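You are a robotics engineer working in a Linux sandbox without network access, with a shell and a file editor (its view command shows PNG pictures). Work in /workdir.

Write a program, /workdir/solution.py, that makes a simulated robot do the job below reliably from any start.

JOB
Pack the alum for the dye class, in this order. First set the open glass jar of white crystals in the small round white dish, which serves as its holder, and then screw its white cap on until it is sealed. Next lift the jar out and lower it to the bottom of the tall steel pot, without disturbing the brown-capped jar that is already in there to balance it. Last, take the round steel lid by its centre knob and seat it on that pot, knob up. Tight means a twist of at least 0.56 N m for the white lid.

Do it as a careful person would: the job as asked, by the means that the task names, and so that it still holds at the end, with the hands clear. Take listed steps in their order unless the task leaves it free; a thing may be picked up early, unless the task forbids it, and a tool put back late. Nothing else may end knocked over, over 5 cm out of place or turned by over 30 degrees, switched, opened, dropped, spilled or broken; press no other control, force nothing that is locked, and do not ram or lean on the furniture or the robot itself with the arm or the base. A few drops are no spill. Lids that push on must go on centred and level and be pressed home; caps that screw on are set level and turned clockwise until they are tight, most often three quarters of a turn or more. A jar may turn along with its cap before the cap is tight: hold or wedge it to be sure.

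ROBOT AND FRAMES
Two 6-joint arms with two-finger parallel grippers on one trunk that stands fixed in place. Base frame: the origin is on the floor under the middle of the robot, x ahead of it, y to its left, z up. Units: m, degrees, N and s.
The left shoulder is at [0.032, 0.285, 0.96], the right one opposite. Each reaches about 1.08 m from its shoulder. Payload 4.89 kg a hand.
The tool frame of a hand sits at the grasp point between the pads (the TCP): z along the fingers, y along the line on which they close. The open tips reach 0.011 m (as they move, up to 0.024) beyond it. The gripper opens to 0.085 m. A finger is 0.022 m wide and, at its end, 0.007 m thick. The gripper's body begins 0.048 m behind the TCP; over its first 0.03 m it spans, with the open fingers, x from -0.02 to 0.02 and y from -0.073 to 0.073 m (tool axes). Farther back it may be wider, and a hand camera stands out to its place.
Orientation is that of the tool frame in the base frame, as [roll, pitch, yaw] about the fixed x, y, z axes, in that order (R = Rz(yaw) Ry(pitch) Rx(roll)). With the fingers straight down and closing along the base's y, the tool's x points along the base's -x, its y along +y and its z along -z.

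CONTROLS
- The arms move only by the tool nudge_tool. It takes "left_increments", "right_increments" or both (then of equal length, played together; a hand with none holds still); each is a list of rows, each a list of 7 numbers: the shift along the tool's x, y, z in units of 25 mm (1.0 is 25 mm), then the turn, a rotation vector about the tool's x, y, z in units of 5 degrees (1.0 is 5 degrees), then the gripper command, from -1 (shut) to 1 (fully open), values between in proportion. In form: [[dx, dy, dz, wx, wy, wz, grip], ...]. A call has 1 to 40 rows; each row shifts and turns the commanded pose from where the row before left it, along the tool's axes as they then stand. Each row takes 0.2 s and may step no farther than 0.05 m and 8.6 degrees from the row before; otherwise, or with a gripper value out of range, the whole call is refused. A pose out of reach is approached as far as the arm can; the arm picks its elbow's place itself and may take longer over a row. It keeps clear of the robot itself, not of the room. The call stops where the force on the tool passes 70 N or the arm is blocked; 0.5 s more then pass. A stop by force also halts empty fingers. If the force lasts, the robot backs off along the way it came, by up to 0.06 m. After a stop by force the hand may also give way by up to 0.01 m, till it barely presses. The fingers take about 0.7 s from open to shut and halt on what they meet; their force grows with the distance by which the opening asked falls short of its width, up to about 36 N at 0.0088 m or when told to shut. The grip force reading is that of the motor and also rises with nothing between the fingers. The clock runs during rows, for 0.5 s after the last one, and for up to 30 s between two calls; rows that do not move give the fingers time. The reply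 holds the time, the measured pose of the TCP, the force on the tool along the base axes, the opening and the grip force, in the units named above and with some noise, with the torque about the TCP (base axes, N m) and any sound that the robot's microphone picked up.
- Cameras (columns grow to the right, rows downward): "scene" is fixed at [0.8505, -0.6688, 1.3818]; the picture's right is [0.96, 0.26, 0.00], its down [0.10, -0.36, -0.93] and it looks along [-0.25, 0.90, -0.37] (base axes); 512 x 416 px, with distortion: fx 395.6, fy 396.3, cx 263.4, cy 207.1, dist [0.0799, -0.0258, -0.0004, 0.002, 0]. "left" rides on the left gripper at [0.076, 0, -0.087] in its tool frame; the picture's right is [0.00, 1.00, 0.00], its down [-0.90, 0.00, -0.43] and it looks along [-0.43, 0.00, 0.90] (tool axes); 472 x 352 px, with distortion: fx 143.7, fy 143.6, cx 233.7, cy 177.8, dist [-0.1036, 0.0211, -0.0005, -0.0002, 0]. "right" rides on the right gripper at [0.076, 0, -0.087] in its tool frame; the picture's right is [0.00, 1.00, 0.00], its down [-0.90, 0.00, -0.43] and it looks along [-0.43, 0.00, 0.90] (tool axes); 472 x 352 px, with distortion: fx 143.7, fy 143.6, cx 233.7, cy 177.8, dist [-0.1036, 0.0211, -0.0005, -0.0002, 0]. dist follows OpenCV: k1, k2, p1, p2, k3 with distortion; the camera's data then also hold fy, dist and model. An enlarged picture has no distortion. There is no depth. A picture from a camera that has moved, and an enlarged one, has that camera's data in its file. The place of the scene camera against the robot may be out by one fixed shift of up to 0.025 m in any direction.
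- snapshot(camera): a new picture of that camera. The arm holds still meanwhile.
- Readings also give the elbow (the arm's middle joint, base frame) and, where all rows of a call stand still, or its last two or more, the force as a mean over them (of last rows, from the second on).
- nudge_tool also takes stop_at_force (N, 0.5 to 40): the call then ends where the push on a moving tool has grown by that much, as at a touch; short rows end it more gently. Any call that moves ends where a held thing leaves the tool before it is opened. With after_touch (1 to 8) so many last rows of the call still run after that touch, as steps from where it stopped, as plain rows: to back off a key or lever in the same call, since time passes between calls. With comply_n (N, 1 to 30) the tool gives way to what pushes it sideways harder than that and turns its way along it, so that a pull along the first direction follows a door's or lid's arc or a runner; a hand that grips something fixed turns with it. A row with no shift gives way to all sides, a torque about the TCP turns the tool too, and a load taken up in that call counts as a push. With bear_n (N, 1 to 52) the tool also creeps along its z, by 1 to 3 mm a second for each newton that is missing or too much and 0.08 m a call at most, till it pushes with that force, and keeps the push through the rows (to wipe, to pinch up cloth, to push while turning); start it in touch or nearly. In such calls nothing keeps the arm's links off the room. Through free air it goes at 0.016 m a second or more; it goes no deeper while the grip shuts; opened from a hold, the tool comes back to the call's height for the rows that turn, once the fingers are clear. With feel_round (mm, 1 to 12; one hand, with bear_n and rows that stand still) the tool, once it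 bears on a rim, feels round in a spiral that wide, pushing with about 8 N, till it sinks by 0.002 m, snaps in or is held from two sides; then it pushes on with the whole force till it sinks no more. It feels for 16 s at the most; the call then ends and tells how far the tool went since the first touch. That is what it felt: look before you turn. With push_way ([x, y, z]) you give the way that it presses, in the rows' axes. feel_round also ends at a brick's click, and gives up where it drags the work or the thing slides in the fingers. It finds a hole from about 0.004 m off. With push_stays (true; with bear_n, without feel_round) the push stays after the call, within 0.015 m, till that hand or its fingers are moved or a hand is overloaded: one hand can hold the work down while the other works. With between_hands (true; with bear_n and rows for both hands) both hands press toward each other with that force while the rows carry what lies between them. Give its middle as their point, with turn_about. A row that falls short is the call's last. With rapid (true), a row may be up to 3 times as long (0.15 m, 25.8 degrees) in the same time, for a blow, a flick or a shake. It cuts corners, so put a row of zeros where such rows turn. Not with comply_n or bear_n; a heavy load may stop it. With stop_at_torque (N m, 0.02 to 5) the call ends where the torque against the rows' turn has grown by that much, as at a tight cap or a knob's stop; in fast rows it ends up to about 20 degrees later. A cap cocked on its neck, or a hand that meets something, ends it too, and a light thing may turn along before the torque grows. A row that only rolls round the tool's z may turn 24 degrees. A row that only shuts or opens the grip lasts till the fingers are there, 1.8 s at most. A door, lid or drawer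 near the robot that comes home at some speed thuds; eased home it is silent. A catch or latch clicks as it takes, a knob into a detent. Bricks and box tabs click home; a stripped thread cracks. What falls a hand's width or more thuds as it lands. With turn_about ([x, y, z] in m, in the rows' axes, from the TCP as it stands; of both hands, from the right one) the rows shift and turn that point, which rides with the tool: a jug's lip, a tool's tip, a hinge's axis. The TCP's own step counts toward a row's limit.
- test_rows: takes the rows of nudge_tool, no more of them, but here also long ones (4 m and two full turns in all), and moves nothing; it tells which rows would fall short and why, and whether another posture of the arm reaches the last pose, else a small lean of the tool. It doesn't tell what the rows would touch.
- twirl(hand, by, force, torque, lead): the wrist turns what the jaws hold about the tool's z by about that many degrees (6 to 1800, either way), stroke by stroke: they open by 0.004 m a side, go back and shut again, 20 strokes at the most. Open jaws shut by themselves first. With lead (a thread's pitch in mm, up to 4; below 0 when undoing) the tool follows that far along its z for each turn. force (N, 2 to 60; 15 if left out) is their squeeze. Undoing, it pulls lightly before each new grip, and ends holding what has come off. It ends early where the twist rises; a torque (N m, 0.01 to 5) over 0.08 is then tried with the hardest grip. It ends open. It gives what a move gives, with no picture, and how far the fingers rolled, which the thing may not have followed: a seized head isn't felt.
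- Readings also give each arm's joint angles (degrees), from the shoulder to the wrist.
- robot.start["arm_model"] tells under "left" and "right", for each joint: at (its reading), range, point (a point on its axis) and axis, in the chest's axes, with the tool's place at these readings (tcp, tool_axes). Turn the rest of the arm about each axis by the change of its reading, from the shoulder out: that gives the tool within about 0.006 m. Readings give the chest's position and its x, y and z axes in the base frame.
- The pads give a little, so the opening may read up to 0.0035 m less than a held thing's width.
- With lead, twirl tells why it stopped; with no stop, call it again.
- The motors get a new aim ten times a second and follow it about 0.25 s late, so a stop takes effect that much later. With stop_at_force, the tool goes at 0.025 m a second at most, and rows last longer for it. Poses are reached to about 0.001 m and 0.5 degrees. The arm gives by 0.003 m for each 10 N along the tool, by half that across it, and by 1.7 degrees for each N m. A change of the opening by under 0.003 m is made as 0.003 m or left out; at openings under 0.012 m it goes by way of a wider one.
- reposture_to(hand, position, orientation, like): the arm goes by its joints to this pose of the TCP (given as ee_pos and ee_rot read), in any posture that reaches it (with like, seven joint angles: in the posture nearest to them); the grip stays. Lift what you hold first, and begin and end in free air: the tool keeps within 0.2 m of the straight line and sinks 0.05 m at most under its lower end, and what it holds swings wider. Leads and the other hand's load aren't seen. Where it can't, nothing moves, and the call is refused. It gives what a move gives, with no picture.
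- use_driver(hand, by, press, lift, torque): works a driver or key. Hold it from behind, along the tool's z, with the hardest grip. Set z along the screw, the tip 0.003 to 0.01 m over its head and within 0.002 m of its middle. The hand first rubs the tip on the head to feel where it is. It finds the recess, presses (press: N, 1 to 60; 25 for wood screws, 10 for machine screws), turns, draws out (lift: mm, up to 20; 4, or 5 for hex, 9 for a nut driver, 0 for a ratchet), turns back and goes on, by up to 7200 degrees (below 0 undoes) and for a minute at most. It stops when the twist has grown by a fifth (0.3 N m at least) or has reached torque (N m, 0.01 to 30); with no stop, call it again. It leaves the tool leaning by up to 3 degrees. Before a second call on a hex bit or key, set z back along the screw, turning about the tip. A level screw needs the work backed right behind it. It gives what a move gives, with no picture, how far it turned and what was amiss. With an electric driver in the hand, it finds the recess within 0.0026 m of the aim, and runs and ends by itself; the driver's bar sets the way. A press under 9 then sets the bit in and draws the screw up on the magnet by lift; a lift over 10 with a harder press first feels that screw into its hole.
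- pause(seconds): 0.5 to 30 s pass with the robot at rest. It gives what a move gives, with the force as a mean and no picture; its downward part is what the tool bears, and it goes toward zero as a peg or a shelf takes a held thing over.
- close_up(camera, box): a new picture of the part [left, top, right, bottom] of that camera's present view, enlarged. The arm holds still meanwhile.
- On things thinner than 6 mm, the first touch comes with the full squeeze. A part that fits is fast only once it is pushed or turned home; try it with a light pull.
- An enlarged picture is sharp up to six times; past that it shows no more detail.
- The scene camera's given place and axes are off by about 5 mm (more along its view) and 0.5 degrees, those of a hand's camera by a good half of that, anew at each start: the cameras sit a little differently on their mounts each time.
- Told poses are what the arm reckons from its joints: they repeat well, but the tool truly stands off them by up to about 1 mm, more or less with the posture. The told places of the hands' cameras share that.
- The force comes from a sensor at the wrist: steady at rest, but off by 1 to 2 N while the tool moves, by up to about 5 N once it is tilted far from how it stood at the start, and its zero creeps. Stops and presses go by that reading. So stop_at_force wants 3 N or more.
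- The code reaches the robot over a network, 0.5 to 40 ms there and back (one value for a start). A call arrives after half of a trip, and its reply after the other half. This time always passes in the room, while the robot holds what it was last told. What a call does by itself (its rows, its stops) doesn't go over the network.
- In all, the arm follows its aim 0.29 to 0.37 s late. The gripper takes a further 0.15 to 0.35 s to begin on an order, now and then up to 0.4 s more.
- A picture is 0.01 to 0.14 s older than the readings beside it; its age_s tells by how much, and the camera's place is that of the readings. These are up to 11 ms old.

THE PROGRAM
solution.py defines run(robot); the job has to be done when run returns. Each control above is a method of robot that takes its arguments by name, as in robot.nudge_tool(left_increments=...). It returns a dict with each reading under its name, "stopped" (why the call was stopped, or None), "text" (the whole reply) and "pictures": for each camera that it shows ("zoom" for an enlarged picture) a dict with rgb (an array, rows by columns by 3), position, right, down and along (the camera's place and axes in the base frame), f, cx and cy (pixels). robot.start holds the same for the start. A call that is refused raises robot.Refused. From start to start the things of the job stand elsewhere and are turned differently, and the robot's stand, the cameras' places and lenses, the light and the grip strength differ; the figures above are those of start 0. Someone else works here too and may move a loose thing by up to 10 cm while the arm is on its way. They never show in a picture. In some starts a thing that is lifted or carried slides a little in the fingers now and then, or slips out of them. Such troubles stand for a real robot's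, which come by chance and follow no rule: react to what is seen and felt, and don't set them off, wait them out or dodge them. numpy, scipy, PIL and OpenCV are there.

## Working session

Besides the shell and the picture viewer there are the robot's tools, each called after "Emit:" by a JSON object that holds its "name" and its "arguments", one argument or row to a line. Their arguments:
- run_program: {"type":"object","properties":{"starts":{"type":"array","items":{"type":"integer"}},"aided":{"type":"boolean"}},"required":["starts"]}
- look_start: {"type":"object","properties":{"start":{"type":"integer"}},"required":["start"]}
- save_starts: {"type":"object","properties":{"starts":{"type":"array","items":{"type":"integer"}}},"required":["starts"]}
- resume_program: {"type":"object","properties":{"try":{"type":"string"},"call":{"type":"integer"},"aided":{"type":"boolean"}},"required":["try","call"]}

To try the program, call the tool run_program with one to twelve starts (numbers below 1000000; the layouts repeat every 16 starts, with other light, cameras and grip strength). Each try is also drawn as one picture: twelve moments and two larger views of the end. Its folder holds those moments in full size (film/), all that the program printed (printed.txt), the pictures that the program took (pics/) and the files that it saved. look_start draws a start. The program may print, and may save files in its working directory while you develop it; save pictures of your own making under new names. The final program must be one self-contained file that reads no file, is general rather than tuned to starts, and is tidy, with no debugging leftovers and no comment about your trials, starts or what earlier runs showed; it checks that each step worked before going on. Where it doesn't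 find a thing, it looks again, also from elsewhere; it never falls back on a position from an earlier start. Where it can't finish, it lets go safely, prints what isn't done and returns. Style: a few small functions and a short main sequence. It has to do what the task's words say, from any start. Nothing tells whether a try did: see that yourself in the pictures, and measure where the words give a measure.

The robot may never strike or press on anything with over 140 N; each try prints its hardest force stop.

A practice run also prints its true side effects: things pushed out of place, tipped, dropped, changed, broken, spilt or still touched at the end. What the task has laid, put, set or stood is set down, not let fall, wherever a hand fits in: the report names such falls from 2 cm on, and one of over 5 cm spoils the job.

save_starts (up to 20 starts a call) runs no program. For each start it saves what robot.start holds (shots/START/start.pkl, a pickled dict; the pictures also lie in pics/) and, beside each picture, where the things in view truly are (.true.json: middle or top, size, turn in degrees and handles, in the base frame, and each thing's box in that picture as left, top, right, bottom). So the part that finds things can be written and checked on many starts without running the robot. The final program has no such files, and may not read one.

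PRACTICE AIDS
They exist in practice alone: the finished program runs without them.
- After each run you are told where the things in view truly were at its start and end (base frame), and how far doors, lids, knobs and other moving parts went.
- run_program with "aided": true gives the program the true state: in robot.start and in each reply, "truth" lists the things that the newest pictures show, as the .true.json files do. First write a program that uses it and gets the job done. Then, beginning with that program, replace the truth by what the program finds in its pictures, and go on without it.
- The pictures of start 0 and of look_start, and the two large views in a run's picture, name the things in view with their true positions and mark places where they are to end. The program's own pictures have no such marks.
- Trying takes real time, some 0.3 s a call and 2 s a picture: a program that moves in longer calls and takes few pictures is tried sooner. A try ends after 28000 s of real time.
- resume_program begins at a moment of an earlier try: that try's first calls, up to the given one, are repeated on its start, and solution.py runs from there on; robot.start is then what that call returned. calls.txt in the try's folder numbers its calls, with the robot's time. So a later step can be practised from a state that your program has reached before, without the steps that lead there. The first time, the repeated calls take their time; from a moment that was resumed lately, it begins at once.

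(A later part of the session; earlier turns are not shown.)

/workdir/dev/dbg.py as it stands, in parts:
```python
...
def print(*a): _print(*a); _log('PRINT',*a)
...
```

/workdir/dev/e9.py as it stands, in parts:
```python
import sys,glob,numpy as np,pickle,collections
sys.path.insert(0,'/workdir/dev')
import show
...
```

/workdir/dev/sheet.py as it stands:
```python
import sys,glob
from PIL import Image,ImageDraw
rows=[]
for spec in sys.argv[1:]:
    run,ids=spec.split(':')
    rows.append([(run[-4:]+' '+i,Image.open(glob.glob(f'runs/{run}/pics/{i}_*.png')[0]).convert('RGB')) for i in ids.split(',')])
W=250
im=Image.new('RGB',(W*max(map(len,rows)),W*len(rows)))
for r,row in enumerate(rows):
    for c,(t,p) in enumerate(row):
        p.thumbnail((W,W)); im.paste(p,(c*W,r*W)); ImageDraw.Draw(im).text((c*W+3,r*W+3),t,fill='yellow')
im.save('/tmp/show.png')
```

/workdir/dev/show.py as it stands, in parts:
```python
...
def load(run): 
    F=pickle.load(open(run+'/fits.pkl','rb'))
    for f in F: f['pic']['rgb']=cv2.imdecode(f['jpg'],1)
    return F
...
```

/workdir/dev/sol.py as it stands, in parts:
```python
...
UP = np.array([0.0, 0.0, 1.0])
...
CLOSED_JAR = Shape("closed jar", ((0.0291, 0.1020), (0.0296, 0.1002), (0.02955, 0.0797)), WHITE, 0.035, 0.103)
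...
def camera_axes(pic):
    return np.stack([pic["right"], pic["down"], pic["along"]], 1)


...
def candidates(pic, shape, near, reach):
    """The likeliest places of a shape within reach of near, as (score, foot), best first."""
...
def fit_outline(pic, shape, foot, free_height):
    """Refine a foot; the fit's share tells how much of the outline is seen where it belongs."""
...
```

Emit:
{"name": "run_program", "arguments": {
  "starts": [1016,1017,1018,1019,1020,1021,1022,1023,1024,1025,1026,1027]
}}

```text
start 1016: the program ran to its end; ended at 422 s after 217 calls; force stops 0; side effects: none; picture: runs/023_start1016/film.png
truly, at the start (base frame, m): alum jar middle [0.711, -0.188, 0.909], turned -81.0 degrees; weighing dish top [0.622, -0.031, 0.868], turned 20.0 degrees; mordant pot middle [0.887, -0.08, 0.956], turned -91.0 degrees; stock pot lid middle [0.801, 0.284, 0.89], turned 14.0 degrees
truly, at the end (base frame, m): alum jar middle [0.925, -0.117, 0.914], turned -95.0 degrees; weighing dish top [0.622, -0.031, 0.868], turned 20.0 degrees; mordant pot middle [0.887, -0.08, 0.956], turned -91.0 degrees; stock pot lid middle [0.886, -0.08, 1.075], turned -9.0 degrees; kitchen scale middle [0.77, -0.45, 0.869], turned -90.0 degrees
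truly, parts that move: woad dye bottle pump slides from 0 (shut) to 13 (open) mm: -0 at the start, -0 to -0 on the way, -0 at the end; weld dye bottle pump slides from 0 (shut) to 13 (open) mm: -0 at the start, -0 to -0 on the way, -0 at the end; dye bench second drawer slides from 0 (shut) to 340 (open) mm: 0 at the start, 0 to 0 on the way, 0 at the end; kitchen scale tare button slides from 0 (shut) to 2 (open) mm: -0 at the start, -0 to -0 on the way, -0 at the end; small spray bottle trigger turns from 0 (shut) to 20 (open) degrees: -0 at the start, -0 to -0 on the way, -0 at the end; dye bench third drawer slides from 0 (shut) to 340 (open) mm: 0 at the start, 0 to 0 on the way, 0 at the end; madder dye bottle pump slides from 0 (shut) to 13 (open) mm: -0 at the start, -0 to -0 on the way, -0 at the end; right hot plate heat dial turns from 210 (shut) to 0 (open) degrees: 210 at the start, 210 to 210 on the way, 210 at the end
The cap is sealed with a twist of 0.86 N m.
The alum is packed.

start 1017: the program ran to its end; ended at 596 s after 297 calls; force stops 0; side effects: none; picture: runs/023_start1017/film.png
truly, at the start (base frame, m): alum jar middle [0.714, -0.174, 0.909], turned -14.0 degrees; weighing dish top [0.61, -0.046, 0.868], turned 102.0 degrees; mordant pot middle [0.887, -0.13, 0.956], turned -91.0 degrees; stock pot lid middle [0.796, 0.22, 0.89], turned -127.0 degrees
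truly, at the end (base frame, m): weighing dish top [0.61, -0.046, 0.868], turned 102.0 degrees; mordant pot middle [0.887, -0.13, 0.956], turned -91.0 degrees; stock pot lid middle [0.886, -0.13, 1.074], turned -146.0 degrees; tongs middle [0.665, 0.654, 0.875], turned -90.0 degrees
truly, parts that move: woad dye bottle pump slides from 0 (shut) to 13 (open) mm: -0 at the start, -0 to -0 on the way, -0 at the end; weld dye bottle pump slides from 0 (shut) to 13 (open) mm: -0 at the start, -0 to -0 on the way, -0 at the end; right hot plate heat dial turns from 210 (shut) to 0 (open) degrees: 210 at the start, 210 to 210 on the way, 210 at the end; dye bench second drawer slides from 0 (shut) to 340 (open) mm: 0 at the start, 0 to 0 on the way, 0 at the end; kitchen scale tare button slides from 0 (shut) to 2 (open) mm: -0 at the start, -0 to -0 on the way, -0 at the end; dye bench third drawer slides from 0 (shut) to 340 (open) mm: 0 at the start, 0 to 0 on the way, 0 at the end; small spray bottle trigger turns from 0 (shut) to 20 (open) degrees: -0 at the start, -0 to -0 on the way, -0 at the end; madder dye bottle pump slides from 0 (shut) to 13 (open) mm: -0 at the start, -0 to -0 on the way, -0 at the end
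The cap is sealed with a twist of 0.81 N m.
Setback in lowering the jar into the pot: the closed jar is not between the fingers
Setback in lowering the jar into the pot: the closed jar is not between the fingers
Setback in lowering the jar into the pot: the closed jar is not between the fingers
Setback in lowering the jar into the pot: the closed jar is not between the fingers
Setback in seating the lid on the pot: the steel lid is no longer where it was
The alum is packed.

start 1018: the program ran to its end; ended at 414 s after 220 calls; force stops 0; side effects: none; picture: runs/023_start1018/film.png
truly, at the start (base frame, m): alum jar middle [0.624, -0.074, 0.909], turned -110.0 degrees; weighing dish top [0.618, 0.045, 0.868], turned -154.0 degrees; mordant pot middle [0.887, 0.02, 0.956], turned -91.0 degrees; stock pot lid middle [0.818, 0.418, 0.89], turned -176.0 degrees
truly, at the end (base frame, m): alum jar middle [0.89, -0.024, 0.914], turned -167.0 degrees; weighing dish top [0.618, 0.045, 0.868], turned -154.0 degrees; mordant pot middle [0.887, 0.02, 0.956], turned -91.0 degrees; stock pot lid middle [0.886, 0.02, 1.075], turned 157.0 degrees; sponge middle [0.7, -0.61, 0.876]; kitchen scale middle [0.77, -0.35, 0.869], turned -90.0 degrees
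truly, parts that move: woad dye bottle pump slides from 0 (shut) to 13 (open) mm: -0 at the start, -0 to -0 on the way, -0 at the end; dye bench second drawer slides from 0 (shut) to 340 (open) mm: 0 at the start, 0 to 0 on the way, 0 at the end; dye bench third drawer slides from 0 (shut) to 340 (open) mm: 0 at the start, 0 to 0 on the way, 0 at the end; weld dye bottle pump slides from 0 (shut) to 13 (open) mm: -0 at the start, -0 to -0 on the way, -0 at the end; small spray bottle trigger turns from 0 (shut) to 20 (open) degrees: -0 at the start, -0 to -0 on the way, -0 at the end; madder dye bottle pump slides from 0 (shut) to 13 (open) mm: -0 at the start, -0 to -0 on the way, -0 at the end; right hot plate heat dial turns from 210 (shut) to 0 (open) degrees: 210 at the start, 210 to 210 on the way, 210 at the end; dye bench first drawer slides from 0 (shut) to 340 (open) mm: 0 at the start, 0 to 0 on the way, 0 at the end
The cap is sealed with a twist of 0.83 N m.
The alum is packed.

start 1019: the program ran to its end; ended at 421 s after 215 calls; force stops 0; side effects: none; picture: runs/023_start1019/film.png
truly, at the start (base frame, m): alum jar middle [0.676, -0.074, 0.909], turned 69.0 degrees; weighing dish top [0.688, 0.132, 0.868], turned 13.0 degrees; mordant pot middle [0.937, 0.02, 0.956], turned -91.0 degrees; stock pot lid middle [0.811, 0.397, 0.89], turned 43.0 degrees
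truly, at the end (base frame, m): weighing dish top [0.688, 0.131, 0.868], turned 13.0 degrees; mordant pot middle [0.937, 0.02, 0.956], turned -91.0 degrees; stock pot lid middle [0.935, 0.02, 1.075], turned 20.0 degrees
truly, parts that move: woad dye bottle pump slides from 0 (shut) to 13 (open) mm: -0 at the start, -0 to -0 on the way, -0 at the end; dye bench second drawer slides from 0 (shut) to 340 (open) mm: 0 at the start, 0 to 0 on the way, 0 at the end; dye bench third drawer slides from 0 (shut) to 340 (open) mm: 0 at the start, 0 to 0 on the way, 0 at the end; weld dye bottle pump slides from 0 (shut) to 13 (open) mm: -0 at the start, -0 to -0 on the way, -0 at the end; small spray bottle trigger turns from 0 (shut) to 20 (open) degrees: -0 at the start, -0 to -0 on the way, -0 at the end; madder dye bottle pump slides from 0 (shut) to 13 (open) mm: -0 at the start, -0 to -0 on the way, -0 at the end; right hot plate heat dial turns from 210 (shut) to 0 (open) degrees: 210 at the start, 210 to 210 on the way, 210 at the end; dye bench first drawer slides from 0 (shut) to 340 (open) mm: 0 at the start, 0 to 0 on the way, 0 at the end
The cap is sealed with a twist of 0.83 N m.
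The alum is packed.

start 1020: the program ran to its end; ended at 627 s after 311 calls; force stops 0; side effects: none; picture: runs/023_start1020/film.png
truly, at the start (base frame, m): alum jar middle [0.631, -0.255, 0.909], turned 101.0 degrees; weighing dish top [0.63, -0.092, 0.868], turned 124.0 degrees; mordant pot middle [0.887, -0.13, 0.956], turned -91.0 degrees; stock pot lid middle [0.821, 0.226, 0.89], turned -94.0 degrees
truly, at the end (base frame, m): alum jar middle [0.628, -0.093, 0.917], turned 135.0 degrees; weighing dish top [0.63, -0.092, 0.868], turned 124.0 degrees; mordant pot middle [0.887, -0.13, 0.956], turned -91.0 degrees; stock pot lid middle [0.821, 0.226, 0.89], turned -94.0 degrees; white lid middle [0.628, -0.093, 0.962], turned 33.0 degrees; tongs middle [0.665, 0.654, 0.875], turned -90.0 degrees; right hot plate heat dial middle [0.774, 0.565, 0.903], turned to 210.0 degrees (shut 210.0, open 0.0)
truly, parts that move: right hot plate heat dial turns from 210 (shut) to 0 (open) degrees: 210 at the start, 210 to 210 on the way, 210 at the end; woad dye bottle pump slides from 0 (shut) to 13 (open) mm: -0 at the start, -0 to -0 on the way, -0 at the end; weld dye bottle pump slides from 0 (shut) to 13 (open) mm: -0 at the start, -0 to -0 on the way, -0 at the end; dye bench second drawer slides from 0 (shut) to 340 (open) mm: 0 at the start, 0 to 0 on the way, 0 at the end; kitchen scale tare button slides from 0 (shut) to 2 (open) mm: -0 at the start, -0 to -0 on the way, -0 at the end; dye bench third drawer slides from 0 (shut) to 340 (open) mm: 0 at the start, 0 to 0 on the way, 0 at the end
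The cap is sealed with a twist of 0.80 N m.
Setback in lowering the jar into the pot: the closed jar is not between the fingers
Setback in lowering the jar into the pot: the closed jar is not between the fingers
Setback in lowering the jar into the pot: the closed jar is not between the fingers
Setback in lowering the jar into the pot: the closed jar is not between the fingers
Setback in lowering the jar into the pot: the closed jar is not between the fingers
Setback in lowering the jar into the pot: the closed jar is not between the fingers
Setback in lowering the jar into the pot: the closed jar is not between the fingers
Setback in lowering the jar into the pot: the closed jar is not between the fingers
Setback in lowering the jar into the pot: the closed jar is not between the fingers
Setback in lowering the jar into the pot: the closed jar is not between the fingers
Not done: lowering the jar into the pot, seating the lid on the pot

start 1021: the program ran to its end; ended at 418 s after 221 calls; force stops 0; side effects: none; picture: runs/023_start1021/film.png
truly, at the start (base frame, m): alum jar middle [0.607, -0.104, 0.909], turned -98.0 degrees; weighing dish top [0.614, 0.074, 0.868], turned 119.0 degrees; mordant pot middle [0.887, -0.03, 0.956], turned -91.0 degrees; stock pot lid middle [0.703, 0.34, 0.89], turned -112.0 degrees
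truly, at the end (base frame, m): alum jar middle [0.903, -0.066, 0.914], turned -116.0 degrees; weighing dish top [0.614, 0.074, 0.868], turned 119.0 degrees; mordant pot middle [0.887, -0.03, 0.956], turned -91.0 degrees; stock pot lid middle [0.886, -0.03, 1.074], turned -137.0 degrees; kitchen scale middle [0.77, -0.4, 0.869], turned -90.0 degrees
truly, parts that move: woad dye bottle pump slides from 0 (shut) to 13 (open) mm: -0 at the start, -0 to -0 on the way, -0 at the end; dye bench second drawer slides from 0 (shut) to 340 (open) mm: 0 at the start, 0 to 0 on the way, 0 at the end; dye bench third drawer slides from 0 (shut) to 340 (open) mm: 0 at the start, 0 to 0 on the way, 0 at the end; weld dye bottle pump slides from 0 (shut) to 13 (open) mm: -0 at the start, -0 to -0 on the way, -0 at the end; madder dye bottle pump slides from 0 (shut) to 13 (open) mm: -0 at the start, -0 to -0 on the way, -0 at the end; right hot plate heat dial turns from 210 (shut) to 0 (open) degrees: 210 at the start, 210 to 210 on the way, 210 at the end; dye bench first drawer slides from 0 (shut) to 340 (open) mm: 0 at the start, 0 to 0 on the way, 0 at the end; kitchen scale tare button slides from 0 (shut) to 2 (open) mm: -0 at the start, -0 to -0 on the way, -0 at the end
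The cap is sealed with a twist of 0.83 N m.
The alum is packed.

start 1022: the program ran to its end; ended at 420 s after 223 calls; force stops 0; side effects: none; picture: runs/023_start1022/film.png
truly, at the start (base frame, m): alum jar middle [0.708, -0.042, 0.909], turned -70.0 degrees; weighing dish top [0.65, 0.163, 0.868], turned 137.0 degrees; mordant pot middle [0.887, 0.07, 0.956], turned -91.0 degrees; stock pot lid middle [0.833, 0.451, 0.89], turned 33.0 degrees
truly, at the end (base frame, m): alum jar middle [0.91, 0.025, 0.914], turned -87.0 degrees; weighing dish top [0.65, 0.162, 0.868], turned 137.0 degrees; mordant pot middle [0.887, 0.07, 0.956], turned -91.0 degrees; stock pot lid middle [0.886, 0.07, 1.075], turned 6.0 degrees; sponge middle [0.7, -0.56, 0.876]; weighing dish middle [0.65, 0.162, 0.883], turned 137.0 degrees
truly, parts that move: woad dye bottle pump slides from 0 (shut) to 13 (open) mm: -0 at the start, -0 to -0 on the way, -0 at the end; small spray bottle trigger turns from 0 (shut) to 20 (open) degrees: -0 at the start, -0 to -0 on the way, -0 at the end; kitchen scale tare button slides from 0 (shut) to 2 (open) mm: -0 at the start, -0 to -0 on the way, -0 at the end; dye bench second drawer slides from 0 (shut) to 340 (open) mm: 0 at the start, 0 to 0 on the way, 0 at the end; dye bench third drawer slides from 0 (shut) to 340 (open) mm: 0 at the start, 0 to 0 on the way, 0 at the end; weld dye bottle pump slides from 0 (shut) to 13 (open) mm: -0 at the start, -0 to -0 on the way, -0 at the end; madder dye bottle pump slides from 0 (shut) to 13 (open) mm: -0 at the start, -0 to -0 on the way, -0 at the end; right hot plate heat dial turns from 210 (shut) to 0 (open) degrees: 210 at the start, 210 to 210 on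 the way, 210 at the end
The cap is sealed with a twist of 0.86 N m.
The alum is packed.

start 1023: the program ran to its end; ended at 462 s after 241 calls; force stops 0; side effects: none; picture: runs/023_start1023/film.png
truly, at the start (base frame, m): alum jar middle [0.753, -0.181, 0.909], turned 142.0 degrees; weighing dish top [0.724, -0.048, 0.868], turned 90.0 degrees; mordant pot middle [0.937, -0.08, 0.956], turned -91.0 degrees; stock pot lid middle [0.788, 0.244, 0.89], turned 9.0 degrees
truly, at the end (base frame, m): weighing dish top [0.724, -0.049, 0.868], turned 91.0 degrees; mordant pot middle [0.937, -0.08, 0.956], turned -91.0 degrees; stock pot lid middle [0.936, -0.08, 1.075], turned -10.0 degrees; kitchen scale tare button middle [0.734, -0.505, 0.879], slid to -0.0 (shut 0.0, open 0.002)
truly, parts that move: woad dye bottle pump slides from 0 (shut) to 13 (open) mm: -0 at the start, -0 to -0 on the way, -0 at the end; kitchen scale tare button slides from 0 (shut) to 2 (open) mm: -0 at the start, -0 to -0 on the way, -0 at the end; dye bench second drawer slides from 0 (shut) to 340 (open) mm: 0 at the start, 0 to 0 on the way, 0 at the end; dye bench third drawer slides from 0 (shut) to 340 (open) mm: 0 at the start, 0 to 0 on the way, 0 at the end; weld dye bottle pump slides from 0 (shut) to 13 (open) mm: -0 at the start, -0 to -0 on the way, -0 at the end; small spray bottle trigger turns from 0 (shut) to 20 (open) degrees: -0 at the start, -0 to -0 on the way, -0 at the end; right hot plate heat dial turns from 210 (shut) to 0 (open) degrees: 210 at the start, 210 to 210 on the way, 210 at the end; madder dye bottle pump slides from 0 (shut) to 13 (open) mm: -0 at the start, -0 to -0 on the way, -0 at the end
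The cap is sealed with a twist of 0.83 N m.
Setback in lowering the jar into the pot: the right hand was stopped: stopped in row 13 (right hand): the held thing left the tool; the commanded pose is now the measured one
The alum is packed.

start 1024: the program ran to its end; ended at 592 s after 316 calls; force stops 0; side effects: none; picture: runs/023_start1024/film.png
truly, at the start (base frame, m): alum jar middle [0.619, -0.065, 0.909], turned 104.0 degrees; weighing dish top [0.687, 0.059, 0.868], turned 27.0 degrees; mordant pot middle [0.887, 0.02, 0.956], turned -91.0 degrees; stock pot lid middle [0.746, 0.407, 0.89], turned -71.0 degrees
truly, at the end (base frame, m): weighing dish top [0.687, 0.058, 0.868], turned 27.0 degrees; mordant pot middle [0.887, 0.02, 0.956], turned -91.0 degrees; stock pot lid middle [0.886, 0.02, 1.075], turned -98.0 degrees; kitchen scale tare button middle [0.684, -0.405, 0.879], slid to -0.0 (shut 0.0, open 0.002); sponge middle [0.7, -0.61, 0.876]
truly, parts that move: woad dye bottle pump slides from 0 (shut) to 13 (open) mm: -0 at the start, -0 to -0 on the way, -0 at the end; kitchen scale tare button slides from 0 (shut) to 2 (open) mm: -0 at the start, -0 to -0 on the way, -0 at the end; dye bench second drawer slides from 0 (shut) to 340 (open) mm: 0 at the start, 0 to 0 on the way, 0 at the end; weld dye bottle pump slides from 0 (shut) to 13 (open) mm: -0 at the start, -0 to -0 on the way, -0 at the end; dye bench third drawer slides from 0 (shut) to 340 (open) mm: 0 at the start, 0 to 0 on the way, 0 at the end; small spray bottle trigger turns from 0 (shut) to 20 (open) degrees: -0 at the start, -0 to -0 on the way, -0 at the end; madder dye bottle pump slides from 0 (shut) to 13 (open) mm: -0 at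 the start, -0 to -0 on the way, -0 at the end; right hot plate heat dial turns from 210 (shut) to 0 (open) degrees: 210 at the start, 210 to 210 on the way, 210 at the end
Setback in setting the jar in the dish: the right hand was stopped: stopped in row 10 (right hand): the force on the tool changed by as much as was asked; the commanded pose now lies on the row's line, as far along as the tool got
Setback in setting the jar in the dish: the right hand was stopped: stopped in row 11 (right hand): the force on the tool changed by as much as was asked; the commanded pose now lies on the row's line, as far along as the tool got
Setback in setting the jar in the dish: the right hand was stopped: stopped in row 9 (right hand): the force on the tool changed by as much as was asked; the commanded pose now lies on the row's line, as far along as the tool got
The cap is sealed with a twist of 0.83 N m.
The alum is packed.

start 1025: the program ran to its end; ended at 412 s after 215 calls; force stops 0; side effects: none; picture: runs/023_start1025/film.png
truly, at the start (base frame, m): alum jar middle [0.644, -0.175, 0.909], turned 91.0 degrees; weighing dish top [0.669, -0.004, 0.868], turned -17.0 degrees; mordant pot middle [0.887, -0.13, 0.956], turned -91.0 degrees; stock pot lid middle [0.805, 0.261, 0.89], turned -58.0 degrees
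truly, at the end (base frame, m): alum jar middle [0.917, -0.167, 0.914], turned 48.0 degrees; weighing dish top [0.669, -0.005, 0.868], turned -17.0 degrees; mordant pot middle [0.887, -0.13, 0.956], turned -91.0 degrees; stock pot lid middle [0.886, -0.13, 1.074], turned -82.0 degrees; tongs middle [0.665, 0.654, 0.875], turned -90.0 degrees; right hot plate heat dial middle [0.773, 0.565, 0.903], turned to 210.0 degrees (shut 210.0, open 0.0)
truly, parts that move: right hot plate heat dial turns from 210 (shut) to 0 (open) degrees: 210 at the start, 210 to 210 on the way, 210 at the end; woad dye bottle pump slides from 0 (shut) to 13 (open) mm: -0 at the start, -0 to -0 on the way, -0 at the end; weld dye bottle pump slides from 0 (shut) to 13 (open) mm: -0 at the start, -0 to -0 on the way, -0 at the end; dye bench second drawer slides from 0 (shut) to 340 (open) mm: 0 at the start, 0 to 0 on the way, 0 at the end; kitchen scale tare button slides from 0 (shut) to 2 (open) mm: -0 at the start, -0 to -0 on the way, -0 at the end; dye bench third drawer slides from 0 (shut) to 340 (open) mm: 0 at the start, 0 to 0 on the way, 0 at the end; small spray bottle trigger turns from 0 (shut) to 20 (open) degrees: -0 at the start, -0 to -0 on the way, -0 at the end; madder dye bottle pump slides from 0 (shut) to 13 (open) mm: -0 at the start, -0 to -0 on the way, -0 at the end
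The cap is sealed with a twist of 0.84 N m.
The alum is packed.

start 1026: the program ran to its end; ended at 423 s after 215 calls; force stops 0; side effects: none; picture: runs/023_start1026/film.png
truly, at the start (base frame, m): alum jar middle [0.596, -0.204, 0.909], turned -177.0 degrees; weighing dish top [0.618, -0.096, 0.868], turned 0.0 degrees; mordant pot middle [0.887, -0.13, 0.956], turned -91.0 degrees; stock pot lid middle [0.758, 0.259, 0.89], turned 31.0 degrees
truly, at the end (base frame, m): alum jar middle [0.917, -0.166, 0.914], turned 104.0 degrees; weighing dish top [0.618, -0.096, 0.868], turned 0.0 degrees; mordant pot middle [0.887, -0.13, 0.956], turned -91.0 degrees; stock pot lid middle [0.886, -0.13, 1.075], turned 7.0 degrees; tongs middle [0.665, 0.654, 0.875], turned -90.0 degrees; right hot plate heat dial middle [0.773, 0.565, 0.903], turned to 210.0 degrees (shut 210.0, open 0.0)
truly, parts that move: right hot plate heat dial turns from 210 (shut) to 0 (open) degrees: 210 at the start, 210 to 210 on the way, 210 at the end; woad dye bottle pump slides from 0 (shut) to 13 (open) mm: -0 at the start, -0 to -0 on the way, -0 at the end; weld dye bottle pump slides from 0 (shut) to 13 (open) mm: -0 at the start, -0 to -0 on the way, -0 at the end; dye bench second drawer slides from 0 (shut) to 340 (open) mm: 0 at the start, 0 to 0 on the way, 0 at the end; kitchen scale tare button slides from 0 (shut) to 2 (open) mm: -0 at the start, -0 to -0 on the way, -0 at the end; dye bench third drawer slides from 0 (shut) to 340 (open) mm: 0 at the start, 0 to 0 on the way, 0 at the end; madder dye bottle pump slides from 0 (shut) to 13 (open) mm: -0 at the start, -0 to -0 on the way, -0 at the end; dye bench first drawer slides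 from 0 (shut) to 340 (open) mm: 0 at the start, 0 to 0 on the way, 0 at the end
The cap is sealed with a twist of 0.82 N m.
The alum is packed.

start 1027: the program ran to its end; ended at 649 s after 329 calls; force stops 0; side effects: none; picture: runs/023_start1027/film.png
truly, at the start (base frame, m): alum jar middle [0.703, -0.141, 0.909], turned 146.0 degrees; weighing dish top [0.618, 0.013, 0.868], turned 146.0 degrees; mordant pot middle [0.887, -0.03, 0.956], turned -91.0 degrees; stock pot lid middle [0.722, 0.36, 0.89], turned 133.0 degrees
truly, at the end (base frame, m): weighing dish top [0.619, 0.008, 0.868], turned 143.0 degrees; mordant pot middle [0.887, -0.03, 0.956], turned -91.0 degrees; stock pot lid middle [0.886, -0.03, 1.074], turned 107.0 degrees; kitchen scale middle [0.77, -0.4, 0.869], turned -90.0 degrees
truly, parts that move: woad dye bottle pump slides from 0 (shut) to 13 (open) mm: -0 at the start, -0 to -0 on the way, -0 at the end; dye bench second drawer slides from 0 (shut) to 340 (open) mm: 0 at the start, 0 to 0 on the way, 0 at the end; dye bench third drawer slides from 0 (shut) to 340 (open) mm: 0 at the start, 0 to 0 on the way, 0 at the end; weld dye bottle pump slides from 0 (shut) to 13 (open) mm: -0 at the start, -0 to -0 on the way, -0 at the end; kitchen scale tare button slides from 0 (shut) to 2 (open) mm: -0 at the start, -0 to -0 on the way, -0 at the end; small spray bottle trigger turns from 0 (shut) to 20 (open) degrees: -0 at the start, -0 to -0 on the way, -0 at the end; madder dye bottle pump slides from 0 (shut) to 13 (open) mm: -0 at the start, -0 to -0 on the way, -0 at the end; right hot plate heat dial turns from 210 (shut) to 0 (open) degrees: 210 at the start, 210 to 210 on the way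, 210 at the end
The cap is sealed with a twist of 0.82 N m.
Setback in lowering the jar into the pot: the left hand was stopped: stopped in row 17 (left hand): the held thing left the tool; the commanded pose is now the measured one
Setback in lowering the jar into the pot: the closed jar is not to be seen
Setback in lowering the jar into the pot: the closed jar is no longer where it was
Setback in lowering the jar into the pot: a finger met something beside the closed jar
The alum is packed.
```

```bash
cd /workdir; for s in 1020 1017 1024 1027; do echo == $s; ls runs/023_start$s/pics | grep png | sed 's/_zoom.png//' | tr '\n' ' '; echo; done; cat runs/023_start1020/pics/$(ls runs/023_start1020/pics | grep json | tail -1)
```

```text
== 1020
000_left.png 000_right.png 000_scene.png 004 005 007 008 013 016 019 022 027 030 033 036 039 042 043 045 047 050 051 055 059 062 064 067 068 070 075 077 084 087 089 094 097 100 102 105 106 110 117 118 120 128 132 179 181 183 184 186 191 194 199 201 202 204 209 212 217 219 220 222 227 230 234 237 238 240 244 248 252 254 255 257 262 265 270 272 273 275 279 282 287 289 290 292 297 300 304 306 307 309 314 317 321 323 324 327 331 334 339 341 342 344 348 351 
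== 1017
000_left.png 000_right.png 000_scene.png 004 005 007 008 012 015 018 021 026 029 032 035 038 041 042 044 046 049 050 054 060 062 064 067 068 070 074 081 083 086 090 094 096 099 101 102 107 114 115 117 125 130 179 182 184 185 187 192 195 200 202 203 205 210 213 218 220 221 223 227 231 235 237 238 241 245 248 253 255 256 258 263 266 268 270 273 274 276 278 286 289 290 292 298 303 304 305 307 313 316 318 320 322 324 327 329 333 339 
== 1024
000_left.png 000_right.png 000_scene.png 004 005 007 008 012 015 020 025 031 033 036 039 044 047 048 050 052 053 058 062 064 066 069 070 072 085 087 091 095 097 100 102 103 105 117 120 124 128 130 132 134 135 137 149 150 151 154 155 156 157 160 161 164 165 167 171 174 177 179 181 182 184 186 193 195 197 202 205 207 209 212 213 215 221 222 224 232 235 279 281 283 284 286 293 297 300 302 304 305 307 312 319 322 323 325 330 333 335 338 340 342 344 346 349 356 
== 1027
000_left.png 000_right.png 000_scene.png 004 005 007 008 012 015 018 021 028 030 033 036 039 042 043 045 047 048 053 057 059 061 064 065 067 069 077 079 082 086 090 092 095 097 098 103 110 111 113 121 125 175 177 179 180 182 189 192 194 200 202 203 206 207 208 210 211 212 216 217 218 221 222 224 228 229 230 233 234 236 238 239 241 242 243 246 247 248 251 252 253 259 263 265 266 268 269 270 272 273 274 277 282 289 291 292 294 295 296 298 299 300 304 311 314 316 319 321 322 325 328 336 337 338 340 341 343 348 351 353 356 358 360 362 364 366 373 
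{"position": [0.6463, -0.0924, 1.0889], "right": [-0.028, -0.9996, -0.0035], "down": [-0.9962, 0.0281, -0.0819], "along": [0.0819, 0.0012, -0.9966], "f": 379.9, "cx": 239.2, "cy": 75.2, "age_s": 0.042}
```

```bash
cd /workdir && python3 dev/sheet.py 023_start1020:186,191,194,212,230,351 023_start1017:187,192,195,213,266,268 023_start1024:058,062,064,066,069,070 023_start1024:072,085,087,091,095,097 023_start1027:189,192,194,200,202,206
```

```text
(no output)
```

View /tmp/show.png

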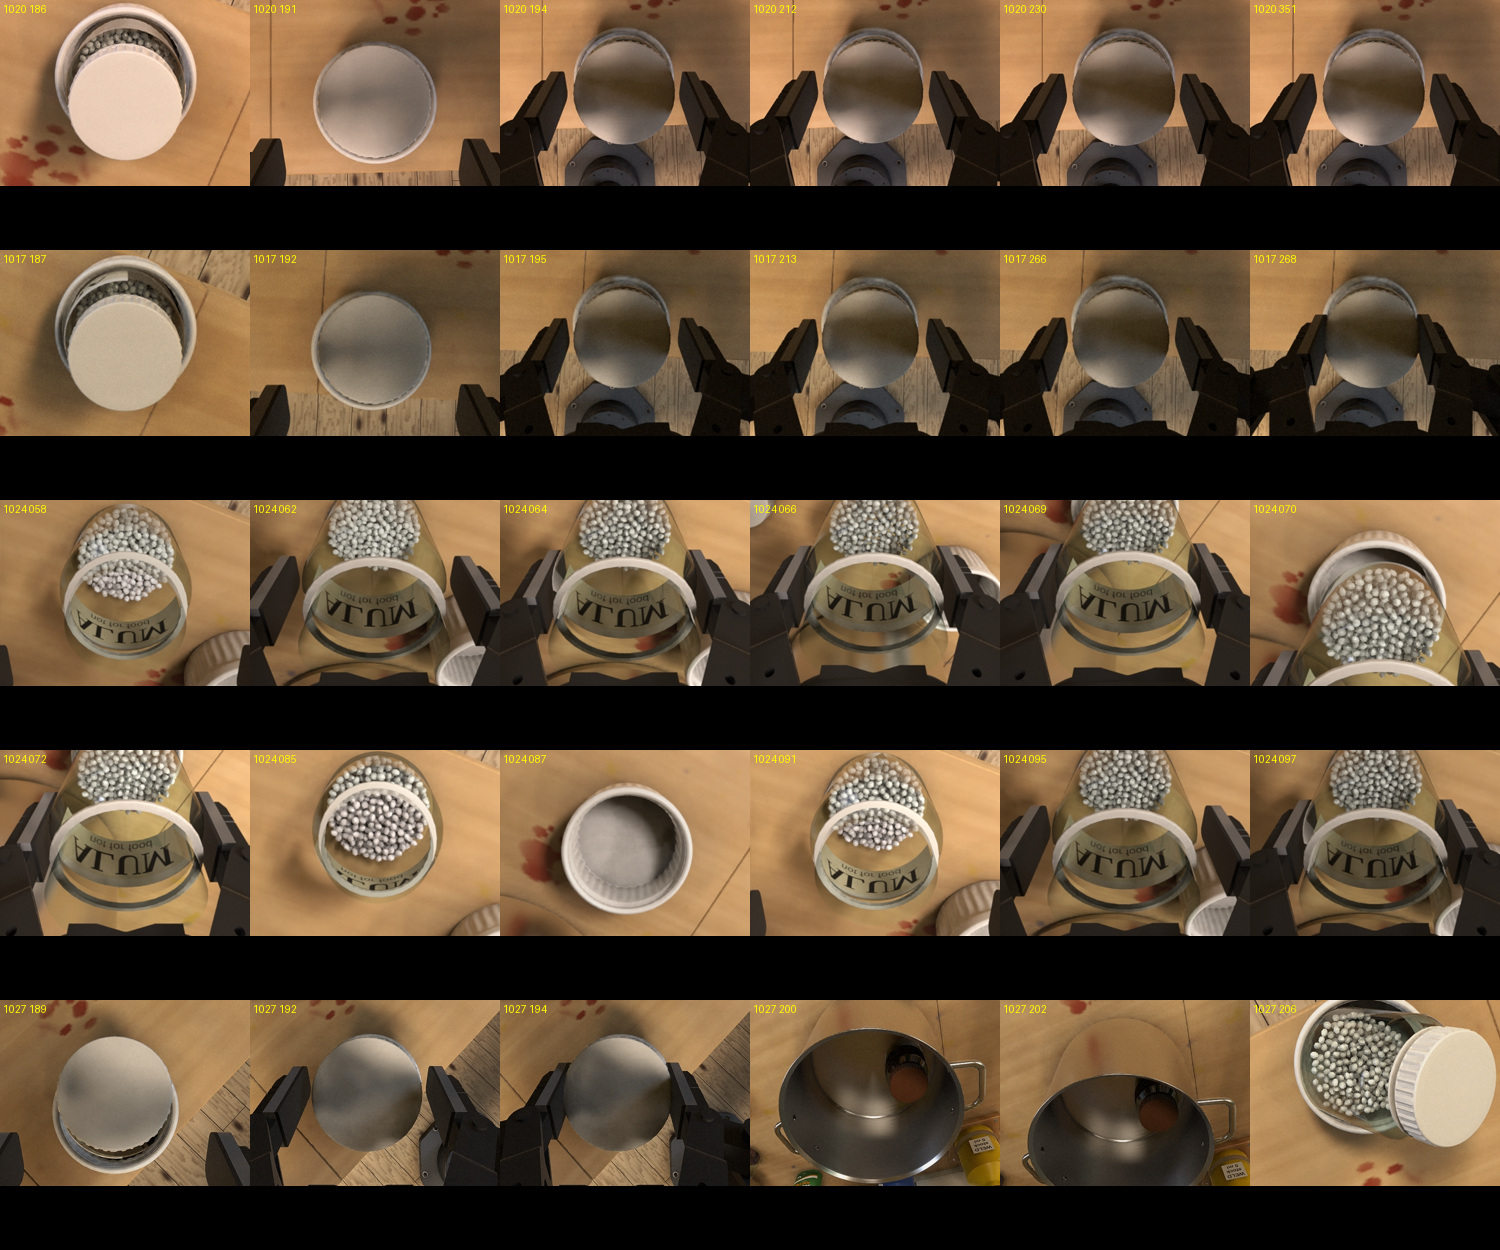

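```bash
cd /workdir && cat dev/dbg.py; cat > dev/ld.py <<'EOF'
import sys,json,numpy as np
sys.path.insert(0,'/workdir/dev')
from PIL import Image
import sol
from sol import *
def pic(run,n):
    b=f'/workdir/runs/{run}/pics/{int(n):03d}_zoom'
    d={k:(np.array(v) if isinstance(v,list) else v) for k,v in json.load(open(b+'.json')).items()}
    d['rgb']=np.array(Image.open(b+'.png').convert('RGB'))
    return d
def fits(p,shape,near,reach=0.016,free=True,sunk=0):
    found = sorted((c for drop in np.arange(0, sunk + 0.001, 0.003) for c in candidates(p, shape, near - UP * drop, reach)), key=lambda c: -c[0])[:5]
    return [(s,f,fit_outline(p,shape,f,free)) for s,f in found]
def rep(p,shape,near,**k):
    for s,f,fit in fits(p,shape,near,**k):
        print('   score %.2f cand %s -> %s share %.2f'%(s,np.round((f-near)*1000,1),np.round((fit.foot-near)*1000,1),fit.share))
EOF
cat > /tmp/a.py <<'EOF'
import sys; sys.path.insert(0,'/workdir/dev')
from ld import *
near=np.array([0.628,-0.093,0.868])
for n in (186,191,194,209,212):
    p=pic('023_start1020',n); print(n,p['position'],p['along'])
    rep(p,CLOSED_JAR._replace(mix=None),near)
    print('  fixed'); rep(p,CLOSED_JAR._replace(mix=None),near,free=False)
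    print('  colour'); rep(p,CLOSED_JAR,near)
EOF
python3 /tmp/a.py
```

```text
# ======== debug tail ========
import pickle as _pk, traceback as _tb
_LOG=open('log.txt','w'); _PICS=[]; _T={}; _RUN=run; _S={'t':0}
np.set_printoptions(precision=4,suppress=True,linewidth=200)
def _log(*a): _LOG.write('%6.1f '%_S['t']+' '.join(str(x) for x in a)+'\n'); _LOG.flush()
_print=print
def print(*a): _print(*a); _log('PRINT',*a)
_NAMES={'jar':'alum jar','closed jar':'alum jar','cap':'white lid','dish':'weighing dish','pot':'mordant pot','steel lid':'stock pot lid','brown-capped jar':'brown lid'}
class _Spy:
    def __init__(s,r): s.r=r; s.start=r.start; s.Refused=r.Refused; s.n=0
    def __getattr__(s,name):
        def f(**k):
            r=getattr(s.r,name)(**k); s.n+=1; _S['t']=r.get('time_s',_S['t']); _S['n']=s.n
            for t in r.get('truth',[]):
                if 'centre' in t: _T[t['name']]=t
            if name=='nudge_tool':
                h='left' if 'left_increments' in k else 'right'
                extra=[(a,b) for a,b in r.items() if not a.startswith(('left','right','chest','stopped')) and a not in('text','truth','pictures','time_s')]
                _log('#%d'%s.n,h[0].upper(),len(k[h+'_increments']),{a:b for a,b in k.items() if 'incr' not in a and a!='push_way'} or '',r[h+'_ee_pos'],r[h+'_ee_rot'],'F',r[h+'_contact_force'],'Tz',r[h+'_wrist_torque'][2],'w',r[h+'_gripper_width'],'q',r[h+'_joint angles'][3],r[h+'_joint angles'][6],('STOP '+r['stopped'][:90]) if r['stopped'] else '',extra or '')
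                if 'feel_round' in k: _log(r['text'][:400])
            return r
        return f
_fit,_cand=fit_outline,candidates
def candidates(pic,shape,near,reach):
    c=_cand(pic,shape,near,reach); _S['score']=c[0][0]; _S['near']=near
    if reach>.05: _log('   wide #%d'%_S['n'],shape.name,[(round(float(a),2),b.round(3).tolist()) for a,b in c])
    return c
def fit_outline(pic,shape,foot,free):
    f=_fit(pic,shape,foot,free); t=_T.get(_NAMES[shape.name]); err=''
    if t:
        tf=np.array([*t['centre'][:2],t['foot_top_z'][0] if shape.name!=BROWN_JAR.name else .86]); err='err %s tilt %s'%(((f.foot-tf)*1000).round(1),t['tilt'])
    _log('   fit #%d'%_S['n'],shape.name+('' if shape.mix else '*'),'free' if free else 'fixed','score %.2f share %.2f'%(_S['score'],f.share),f.foot,err)
    _PICS.append(dict(n=_S['n'],shape=shape.name,mix=shape.mix,pic={k:v for k,v in pic.items() if k!='rgb'},jpg=cv2.imencode('.png',pic['rgb'])[1],near=_S['near'],free=free,foot=f.foot,share=f.share,truth=t,load=_S.get('load')))
    return f
def _wrap(name,show=False):
    g=globals()[name]
    def f(*a,**k):
        if not show: _log('==',name)
        r=g(*a,**k)
        if show: _log('==',name,'->',[x.name if isinstance(x,Hand) else np.round(x,4).tolist() for x in r] if isinstance(r,(list,tuple)) else r)
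        return r
    globals()[name]=f
for _n in ('mount_error','plan_into_pot','plan_screwing','lower','turn_stroke'): _wrap(_n,True)
for _n in ('let_go','release','lift'): _wrap(_n)
_att=attempt
def attempt(b,name,step):
    _log('=====',name); return _att(b,name,step)
def run(robot):
    try: _RUN(_Spy(robot))
    except Exception: _log(_tb.format_exc()); raise
    finally: _pk.dump(_PICS,open('fits.pkl','wb'))
186 [ 0.5572 -0.1162  1.2263] [ 0.4074  0.1351 -0.9032]
   score 0.79 cand [3.6 0.  0. ] -> [4.2 0.3 2.7] share 0.97
   score 0.47 cand [-13.2  -4.8   0. ] -> [-15.3  -5.8   1.1] share 0.47
   score 0.11 cand [-8.4 13.2  0. ] -> [-9.4 13.3  7.6] share 0.42
  fixed
   score 0.79 cand [3.6 0.  0. ] -> [5.  0.3 0. ] share 0.73
   score 0.47 cand [-13.2  -4.8   0. ] -> [-15.2  -4.1   0. ] share 0.38
   score 0.11 cand [-8.4 13.2  0. ] -> [-8.2 14.   0. ] share 0.34
  colour
   score 0.61 cand [3.6 0.  0. ] -> [4.1 0.3 3. ] share 0.94
   score 0.14 cand [-14.4   2.4   0. ] -> [-12.9   1.9   3.4] share 0.47
   score -1.00 cand [-49.2 -49.2   0. ] -> [-64.4 -45.8  80. ] share 0.12
191 [ 0.6191 -0.0919  1.132 ] [ 0.0821  0.0018 -0.9966]
   score 0.53 cand [-4.8  4.8  0. ] -> [-4.6  3.   9.8] share 0.60
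   score 0.24 cand [13.2 -3.6  0. ] -> [10.8 -3.   4.7] share 0.39
   score 0.03 cand [ -2.4 -13.2   0. ] -> [ -2.6 -12.1   2.5] share 0.46
  fixed
   score 0.53 cand [-4.8  4.8  0. ] -> [-3.1  6.4  0. ] share 0.42
   score 0.24 cand [13.2 -3.6  0. ] -> [12.3 -3.5  0. ] share 0.34
   score 0.03 cand [ -2.4 -13.2   0. ] -> [ -1.6 -14.1   0. ] share 0.41
  colour
   score 0.22 cand [-3.6 -1.2  0. ] -> [-3.5  1.4  8.8] share 0.65
   score 0.01 cand [ 1.2 15.6  0. ] -> [ 0.3 16.   5.1] share 0.41
   score -0.02 cand [15.6  2.4  0. ] -> [17.6  1.6 -3.1] share 0.37
194 [ 0.6473 -0.0906  1.0882] [ 0.0805 -0.0104 -0.9967]
   score 0.69 cand [-2.4  3.6  0. ] -> [-2.3  3.6  1.3] share 0.92
   score 0.24 cand [15.6  2.4  0. ] -> [14.6  2.1  0.1] share 0.45
   score 0.14 cand [ -8.4 -13.2   0. ] -> [ -8.9 -14.3   1. ] share 0.42
  fixed
   score 0.69 cand [-2.4  3.6  0. ] -> [-2.7  3.6  0. ] share 0.81
   score 0.24 cand [15.6  2.4  0. ] -> [14.7  2.1  0. ] share 0.41
   score 0.14 cand [ -8.4 -13.2   0. ] -> [ -9.3 -14.7   0. ] share 0.40
  colour
   score 0.03 cand [-3.6  0.   0. ] -> [-2.5  3.2  0.9] share 0.85
   score -0.00 cand [  8.4 -13.2   0. ] -> [  9.4 -10.8  10.1] share 0.43
   score -0.01 cand [12.   9.6  0. ] -> [12.7  9.7  1.7] share 0.36
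209 [ 0.6188 -0.0911  1.1315] [ 0.0837 -0.0045 -0.9965]
   score 0.52 cand [-4.8  4.8  0. ] -> [-4.8  2.9 10.5] share 0.60
   score 0.25 cand [13.2 -2.4  0. ] -> [10.7 -3.   3.3] share 0.32
   score 0.03 cand [ -1.2 -13.2   0. ] -> [ -2.5 -12.6   2.6] share 0.40
  fixed
   score 0.52 cand [-4.8  4.8  0. ] -> [-3.3  6.7  0. ] share 0.44
   score 0.25 cand [13.2 -2.4  0. ] -> [10.4 -2.8  0. ] share 0.38
   score 0.03 cand [ -1.2 -13.2   0. ] -> [ -2.7 -12.9   0. ] share 0.39
  colour
   score 0.23 cand [-3.6 -1.2  0. ] -> [-3.6  1.6  8.5] share 0.62
   score 0.01 cand [ 1.2 15.6  0. ] -> [ 0.9 16.2  4.5] share 0.45
   score -0.02 cand [15.6  1.2  0. ] -> [15.6 -0.1  1.3] share 0.46
212 [ 0.647  -0.0923  1.0884] [ 0.0833 -0.0052 -0.9965]
   score 0.69 cand [-2.4  3.6  0. ] -> [-2.3  3.5  1.3] share 0.88
   score 0.25 cand [15.6  2.4  0. ] -> [14.8  1.3  1. ] share 0.37
   score 0.13 cand [ -8.4 -13.2   0. ] -> [ -7.  -14.2   0.1] share 0.41
  fixed
   score 0.69 cand [-2.4  3.6  0. ] -> [-2.7  3.5  0. ] share 0.78
   score 0.25 cand [15.6  2.4  0. ] -> [14.7  2.9  0. ] share 0.38
   score 0.13 cand [ -8.4 -13.2   0. ] -> [ -6.9 -14.2   0. ] share 0.40
  colour
   score 0.03 cand [-3.6  0.   0. ] -> [-2.5  3.   0.9] share 0.87
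   score -0.00 cand [  8.4 -13.2   0. ] -> [  7.4 -13.6  -3.2] share 0.41
   score -0.01 cand [ 8.4 13.2  0. ] -> [ 7.  13.8  0.2] share 0.37
```

```bash
cd /workdir && sed -n 48,135p runs/023_start1024/calls.txt | tr '\n' ';'; echo; ls runs/023_start1024/film
```

```text
48 101.9 s nudge_tool;49 101.9 s close_up;50 103.9 s nudge_tool;51 103.9 s close_up;52 106.4 s nudge_tool;53 106.4 s close_up;54 109.7 s nudge_tool;55 109.7 s close_up;56 110.0 s close_up;57 111.1 s nudge_tool;58 111.1 s close_up;59 113.8 s nudge_tool;60 116.1 s nudge_tool;61 117.1 s nudge_tool;62 121.6 s nudge_tool;63 128.9 s nudge_tool;64 130.2 s nudge_tool;65 132.6 s nudge_tool;66 134.9 s nudge_tool;67 136.4 s nudge_tool;68 136.4 s close_up;69 138.5 s nudge_tool;70 138.6 s close_up;71 139.5 s nudge_tool;72 141.6 s nudge_tool;73 142.9 s nudge_tool;74 142.9 s close_up;75 144.0 s nudge_tool;76 148.6 s nudge_tool;77 148.6 s close_up;78 150.6 s nudge_tool;79 150.6 s close_up;80 153.1 s nudge_tool;81 153.1 s close_up;82 156.4 s nudge_tool;83 156.4 s close_up;84 156.6 s close_up;85 157.9 s nudge_tool;86 158.0 s close_up;87 160.8 s nudge_tool;88 163.3 s nudge_tool;89 164.8 s nudge_tool;90 169.3 s nudge_tool;91 176.4 s nudge_tool;92 177.7 s nudge_tool;93 180.2 s nudge_tool;94 182.5 s nudge_tool;95 183.9 s nudge_tool;96 183.9 s close_up;97 186.1 s nudge_tool;98 186.1 s close_up;99 187.2 s nudge_tool;100 189.3 s nudge_tool;101 190.6 s nudge_tool;102 190.7 s close_up;103 191.8 s nudge_tool;104 196.3 s nudge_tool;105 196.3 s close_up;106 198.3 s nudge_tool;107 198.3 s close_up;108 200.8 s nudge_tool;109 200.8 s close_up;110 204.1 s nudge_tool;111 204.1 s close_up;112 204.3 s close_up;113 205.4 s nudge_tool;114 205.4 s close_up;115 208.0 s nudge_tool;116 210.3 s nudge_tool;117 211.6 s nudge_tool;118 216.1 s nudge_tool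;119 223.4 s nudge_tool;120 224.7 s nudge_tool;121 227.2 s nudge_tool;122 229.5 s nudge_tool;123 230.9 s nudge_tool;124 231.0 s close_up;125 231.0 s close_up;126 231.0 s close_up;127 237.2 s nudge_tool;128 237.2 s close_up;129 237.3 s close_up;130 237.3 s close_up;131 237.4 s close_up;132 243.5 s nudge_tool;133 249.6 s nudge_tool;134 249.6 s close_up;135 249.6 s close_up;
00_0s.png
01_33s.png
02_65s.png
03_93s.png
04_129s.png
05_163s.png
06_196s.png
07_256s.png
08_319s.png
09_400s.png
10_497s.png
11_592s.png
```

```bash
cd /workdir && cat > /tmp/a.py <<'EOF'
import sys; sys.path.insert(0,'/workdir/dev')
from ld import *
np.set_printoptions(precision=4,suppress=True)
run='023_start1024'
jar=np.array([0.619,-0.065,0.86]); dish=np.array([0.687,0.059,0.86])
def tcp(p):
    x=-(-0.90*0+0)  # tool axes from the camera's
    R=camera_axes(p)@np.array([[0,1,0],[-0.9026,0,-0.4305],[-0.4305,0,0.9026]])
    return p['position']-R@np.array([0.076,0,-0.087]),R
off=None
for n in (50,52,53,58,62,64,66,69,70,72,85,87,91,95,97,100,102,103,105,167,171,174,177,179,181,182,184,186,193,195):
    p=pic(run,n); t,R=tcp(p)
    print(n,'tcp',t,'z',R[:,2],'head %.0f'%np.degrees(np.arctan2(-R[1,0],-R[0,0])))
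EOF
python3 /tmp/a.py; python3 dev/sheet.py 023_start1024:100,102,103,105,134,135 023_start1024:137,149,150,164,165,167 023_start1024:171,174,177,179,181,182 023_start1024:184,186,193,195,197,202
```

```text
50 tcp [0.6869 0.0583 1.077 ] z [-0.0054  0.0013 -1.    ] head 28
52 tcp [ 0.68   -0.05    1.1743] z [-0.0045  0.0015 -1.    ] head 20
53 tcp [ 0.68   -0.0501  1.1742] z [-0.005  0.001 -1.   ] head 20
58 tcp [ 0.6192 -0.0655  0.9941] z [ 0.0033  0.0014 -1.    ] head 21
62 tcp [ 0.6203 -0.0649  0.9214] z [-0.0032  0.0071 -1.    ] head 20
64 tcp [ 0.62   -0.0651  0.9211] z [-0.0006  0.0045 -1.    ] head 20
66 tcp [ 0.6199 -0.0654  0.984 ] z [-0.0007  0.0044 -1.    ] head 21
69 tcp [0.6831 0.059  0.9875] z [-0.0081  0.0057 -1.    ] head 28
70 tcp [0.6831 0.059  0.9874] z [-0.0081  0.0057 -1.    ] head 28
72 tcp [0.682  0.056  0.9906] z [-0.0013  0.0001 -1.    ] head 28
85 tcp [ 0.625  -0.0626  1.1045] z [ 0.0022 -0.     -1.    ] head 21
87 tcp [0.6879 0.0579 1.0745] z [-0.0065 -0.0003 -1.    ] head 27
91 tcp [ 0.6171 -0.066   0.9914] z [-0.0103  0.0029 -1.    ] head 20
95 tcp [ 0.6183 -0.0655  0.9211] z [ 0.0025  0.0043 -1.    ] head 21
97 tcp [ 0.6183 -0.0656  0.9212] z [ 0.0026  0.0045 -1.    ] head 21
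100 tcp [ 0.6184 -0.0654  0.9837] z [-0.005   0.0043 -1.0001] head 21
102 tcp [0.6857 0.0579 0.9857] z [ 0.0001  0.0078 -1.    ] head 28
103 tcp [0.6857 0.0581 0.9856] z [-0.0001  0.0077 -1.    ] head 28
105 tcp [0.6747 0.0518 0.9962] z [-0.0056  0.0013 -1.    ] head 28
167 tcp [0.687  0.0576 1.0753] z [ 0.0002  0.0046 -1.    ] head 27
171 tcp [ 0.6139 -0.0677  0.9931] z [-0.0003 -0.0005 -0.9999] head 21
174 tcp [ 0.6156 -0.0659  0.9213] z [-0.0066  0.0053 -1.    ] head 21
177 tcp [ 0.6156 -0.0658  0.9213] z [-0.0064  0.0053 -0.9999] head 21
179 tcp [ 0.6155 -0.0661  0.9847] z [-0.0068  0.005  -1.    ] head 21
181 tcp [0.6861 0.058  0.9833] z [ 0.0021  0.0014 -1.    ] head 28
182 tcp [0.6861 0.058  0.9833] z [ 0.0022  0.0015 -1.0001] head 28
184 tcp [0.6874 0.058  0.9837] z [-0.0108  0.0003 -1.    ] head 28
186 tcp [0.687  0.0572 0.9425] z [ 0.0019  0.0012 -1.0001] head 27
193 tcp [0.6862 0.0576 1.1198] z [-0.0007  0.0063 -1.0001] head 28
195 tcp [ 0.6695 -0.1904  1.0449] z [-0.0017  0.0047 -1.    ] head 9
```

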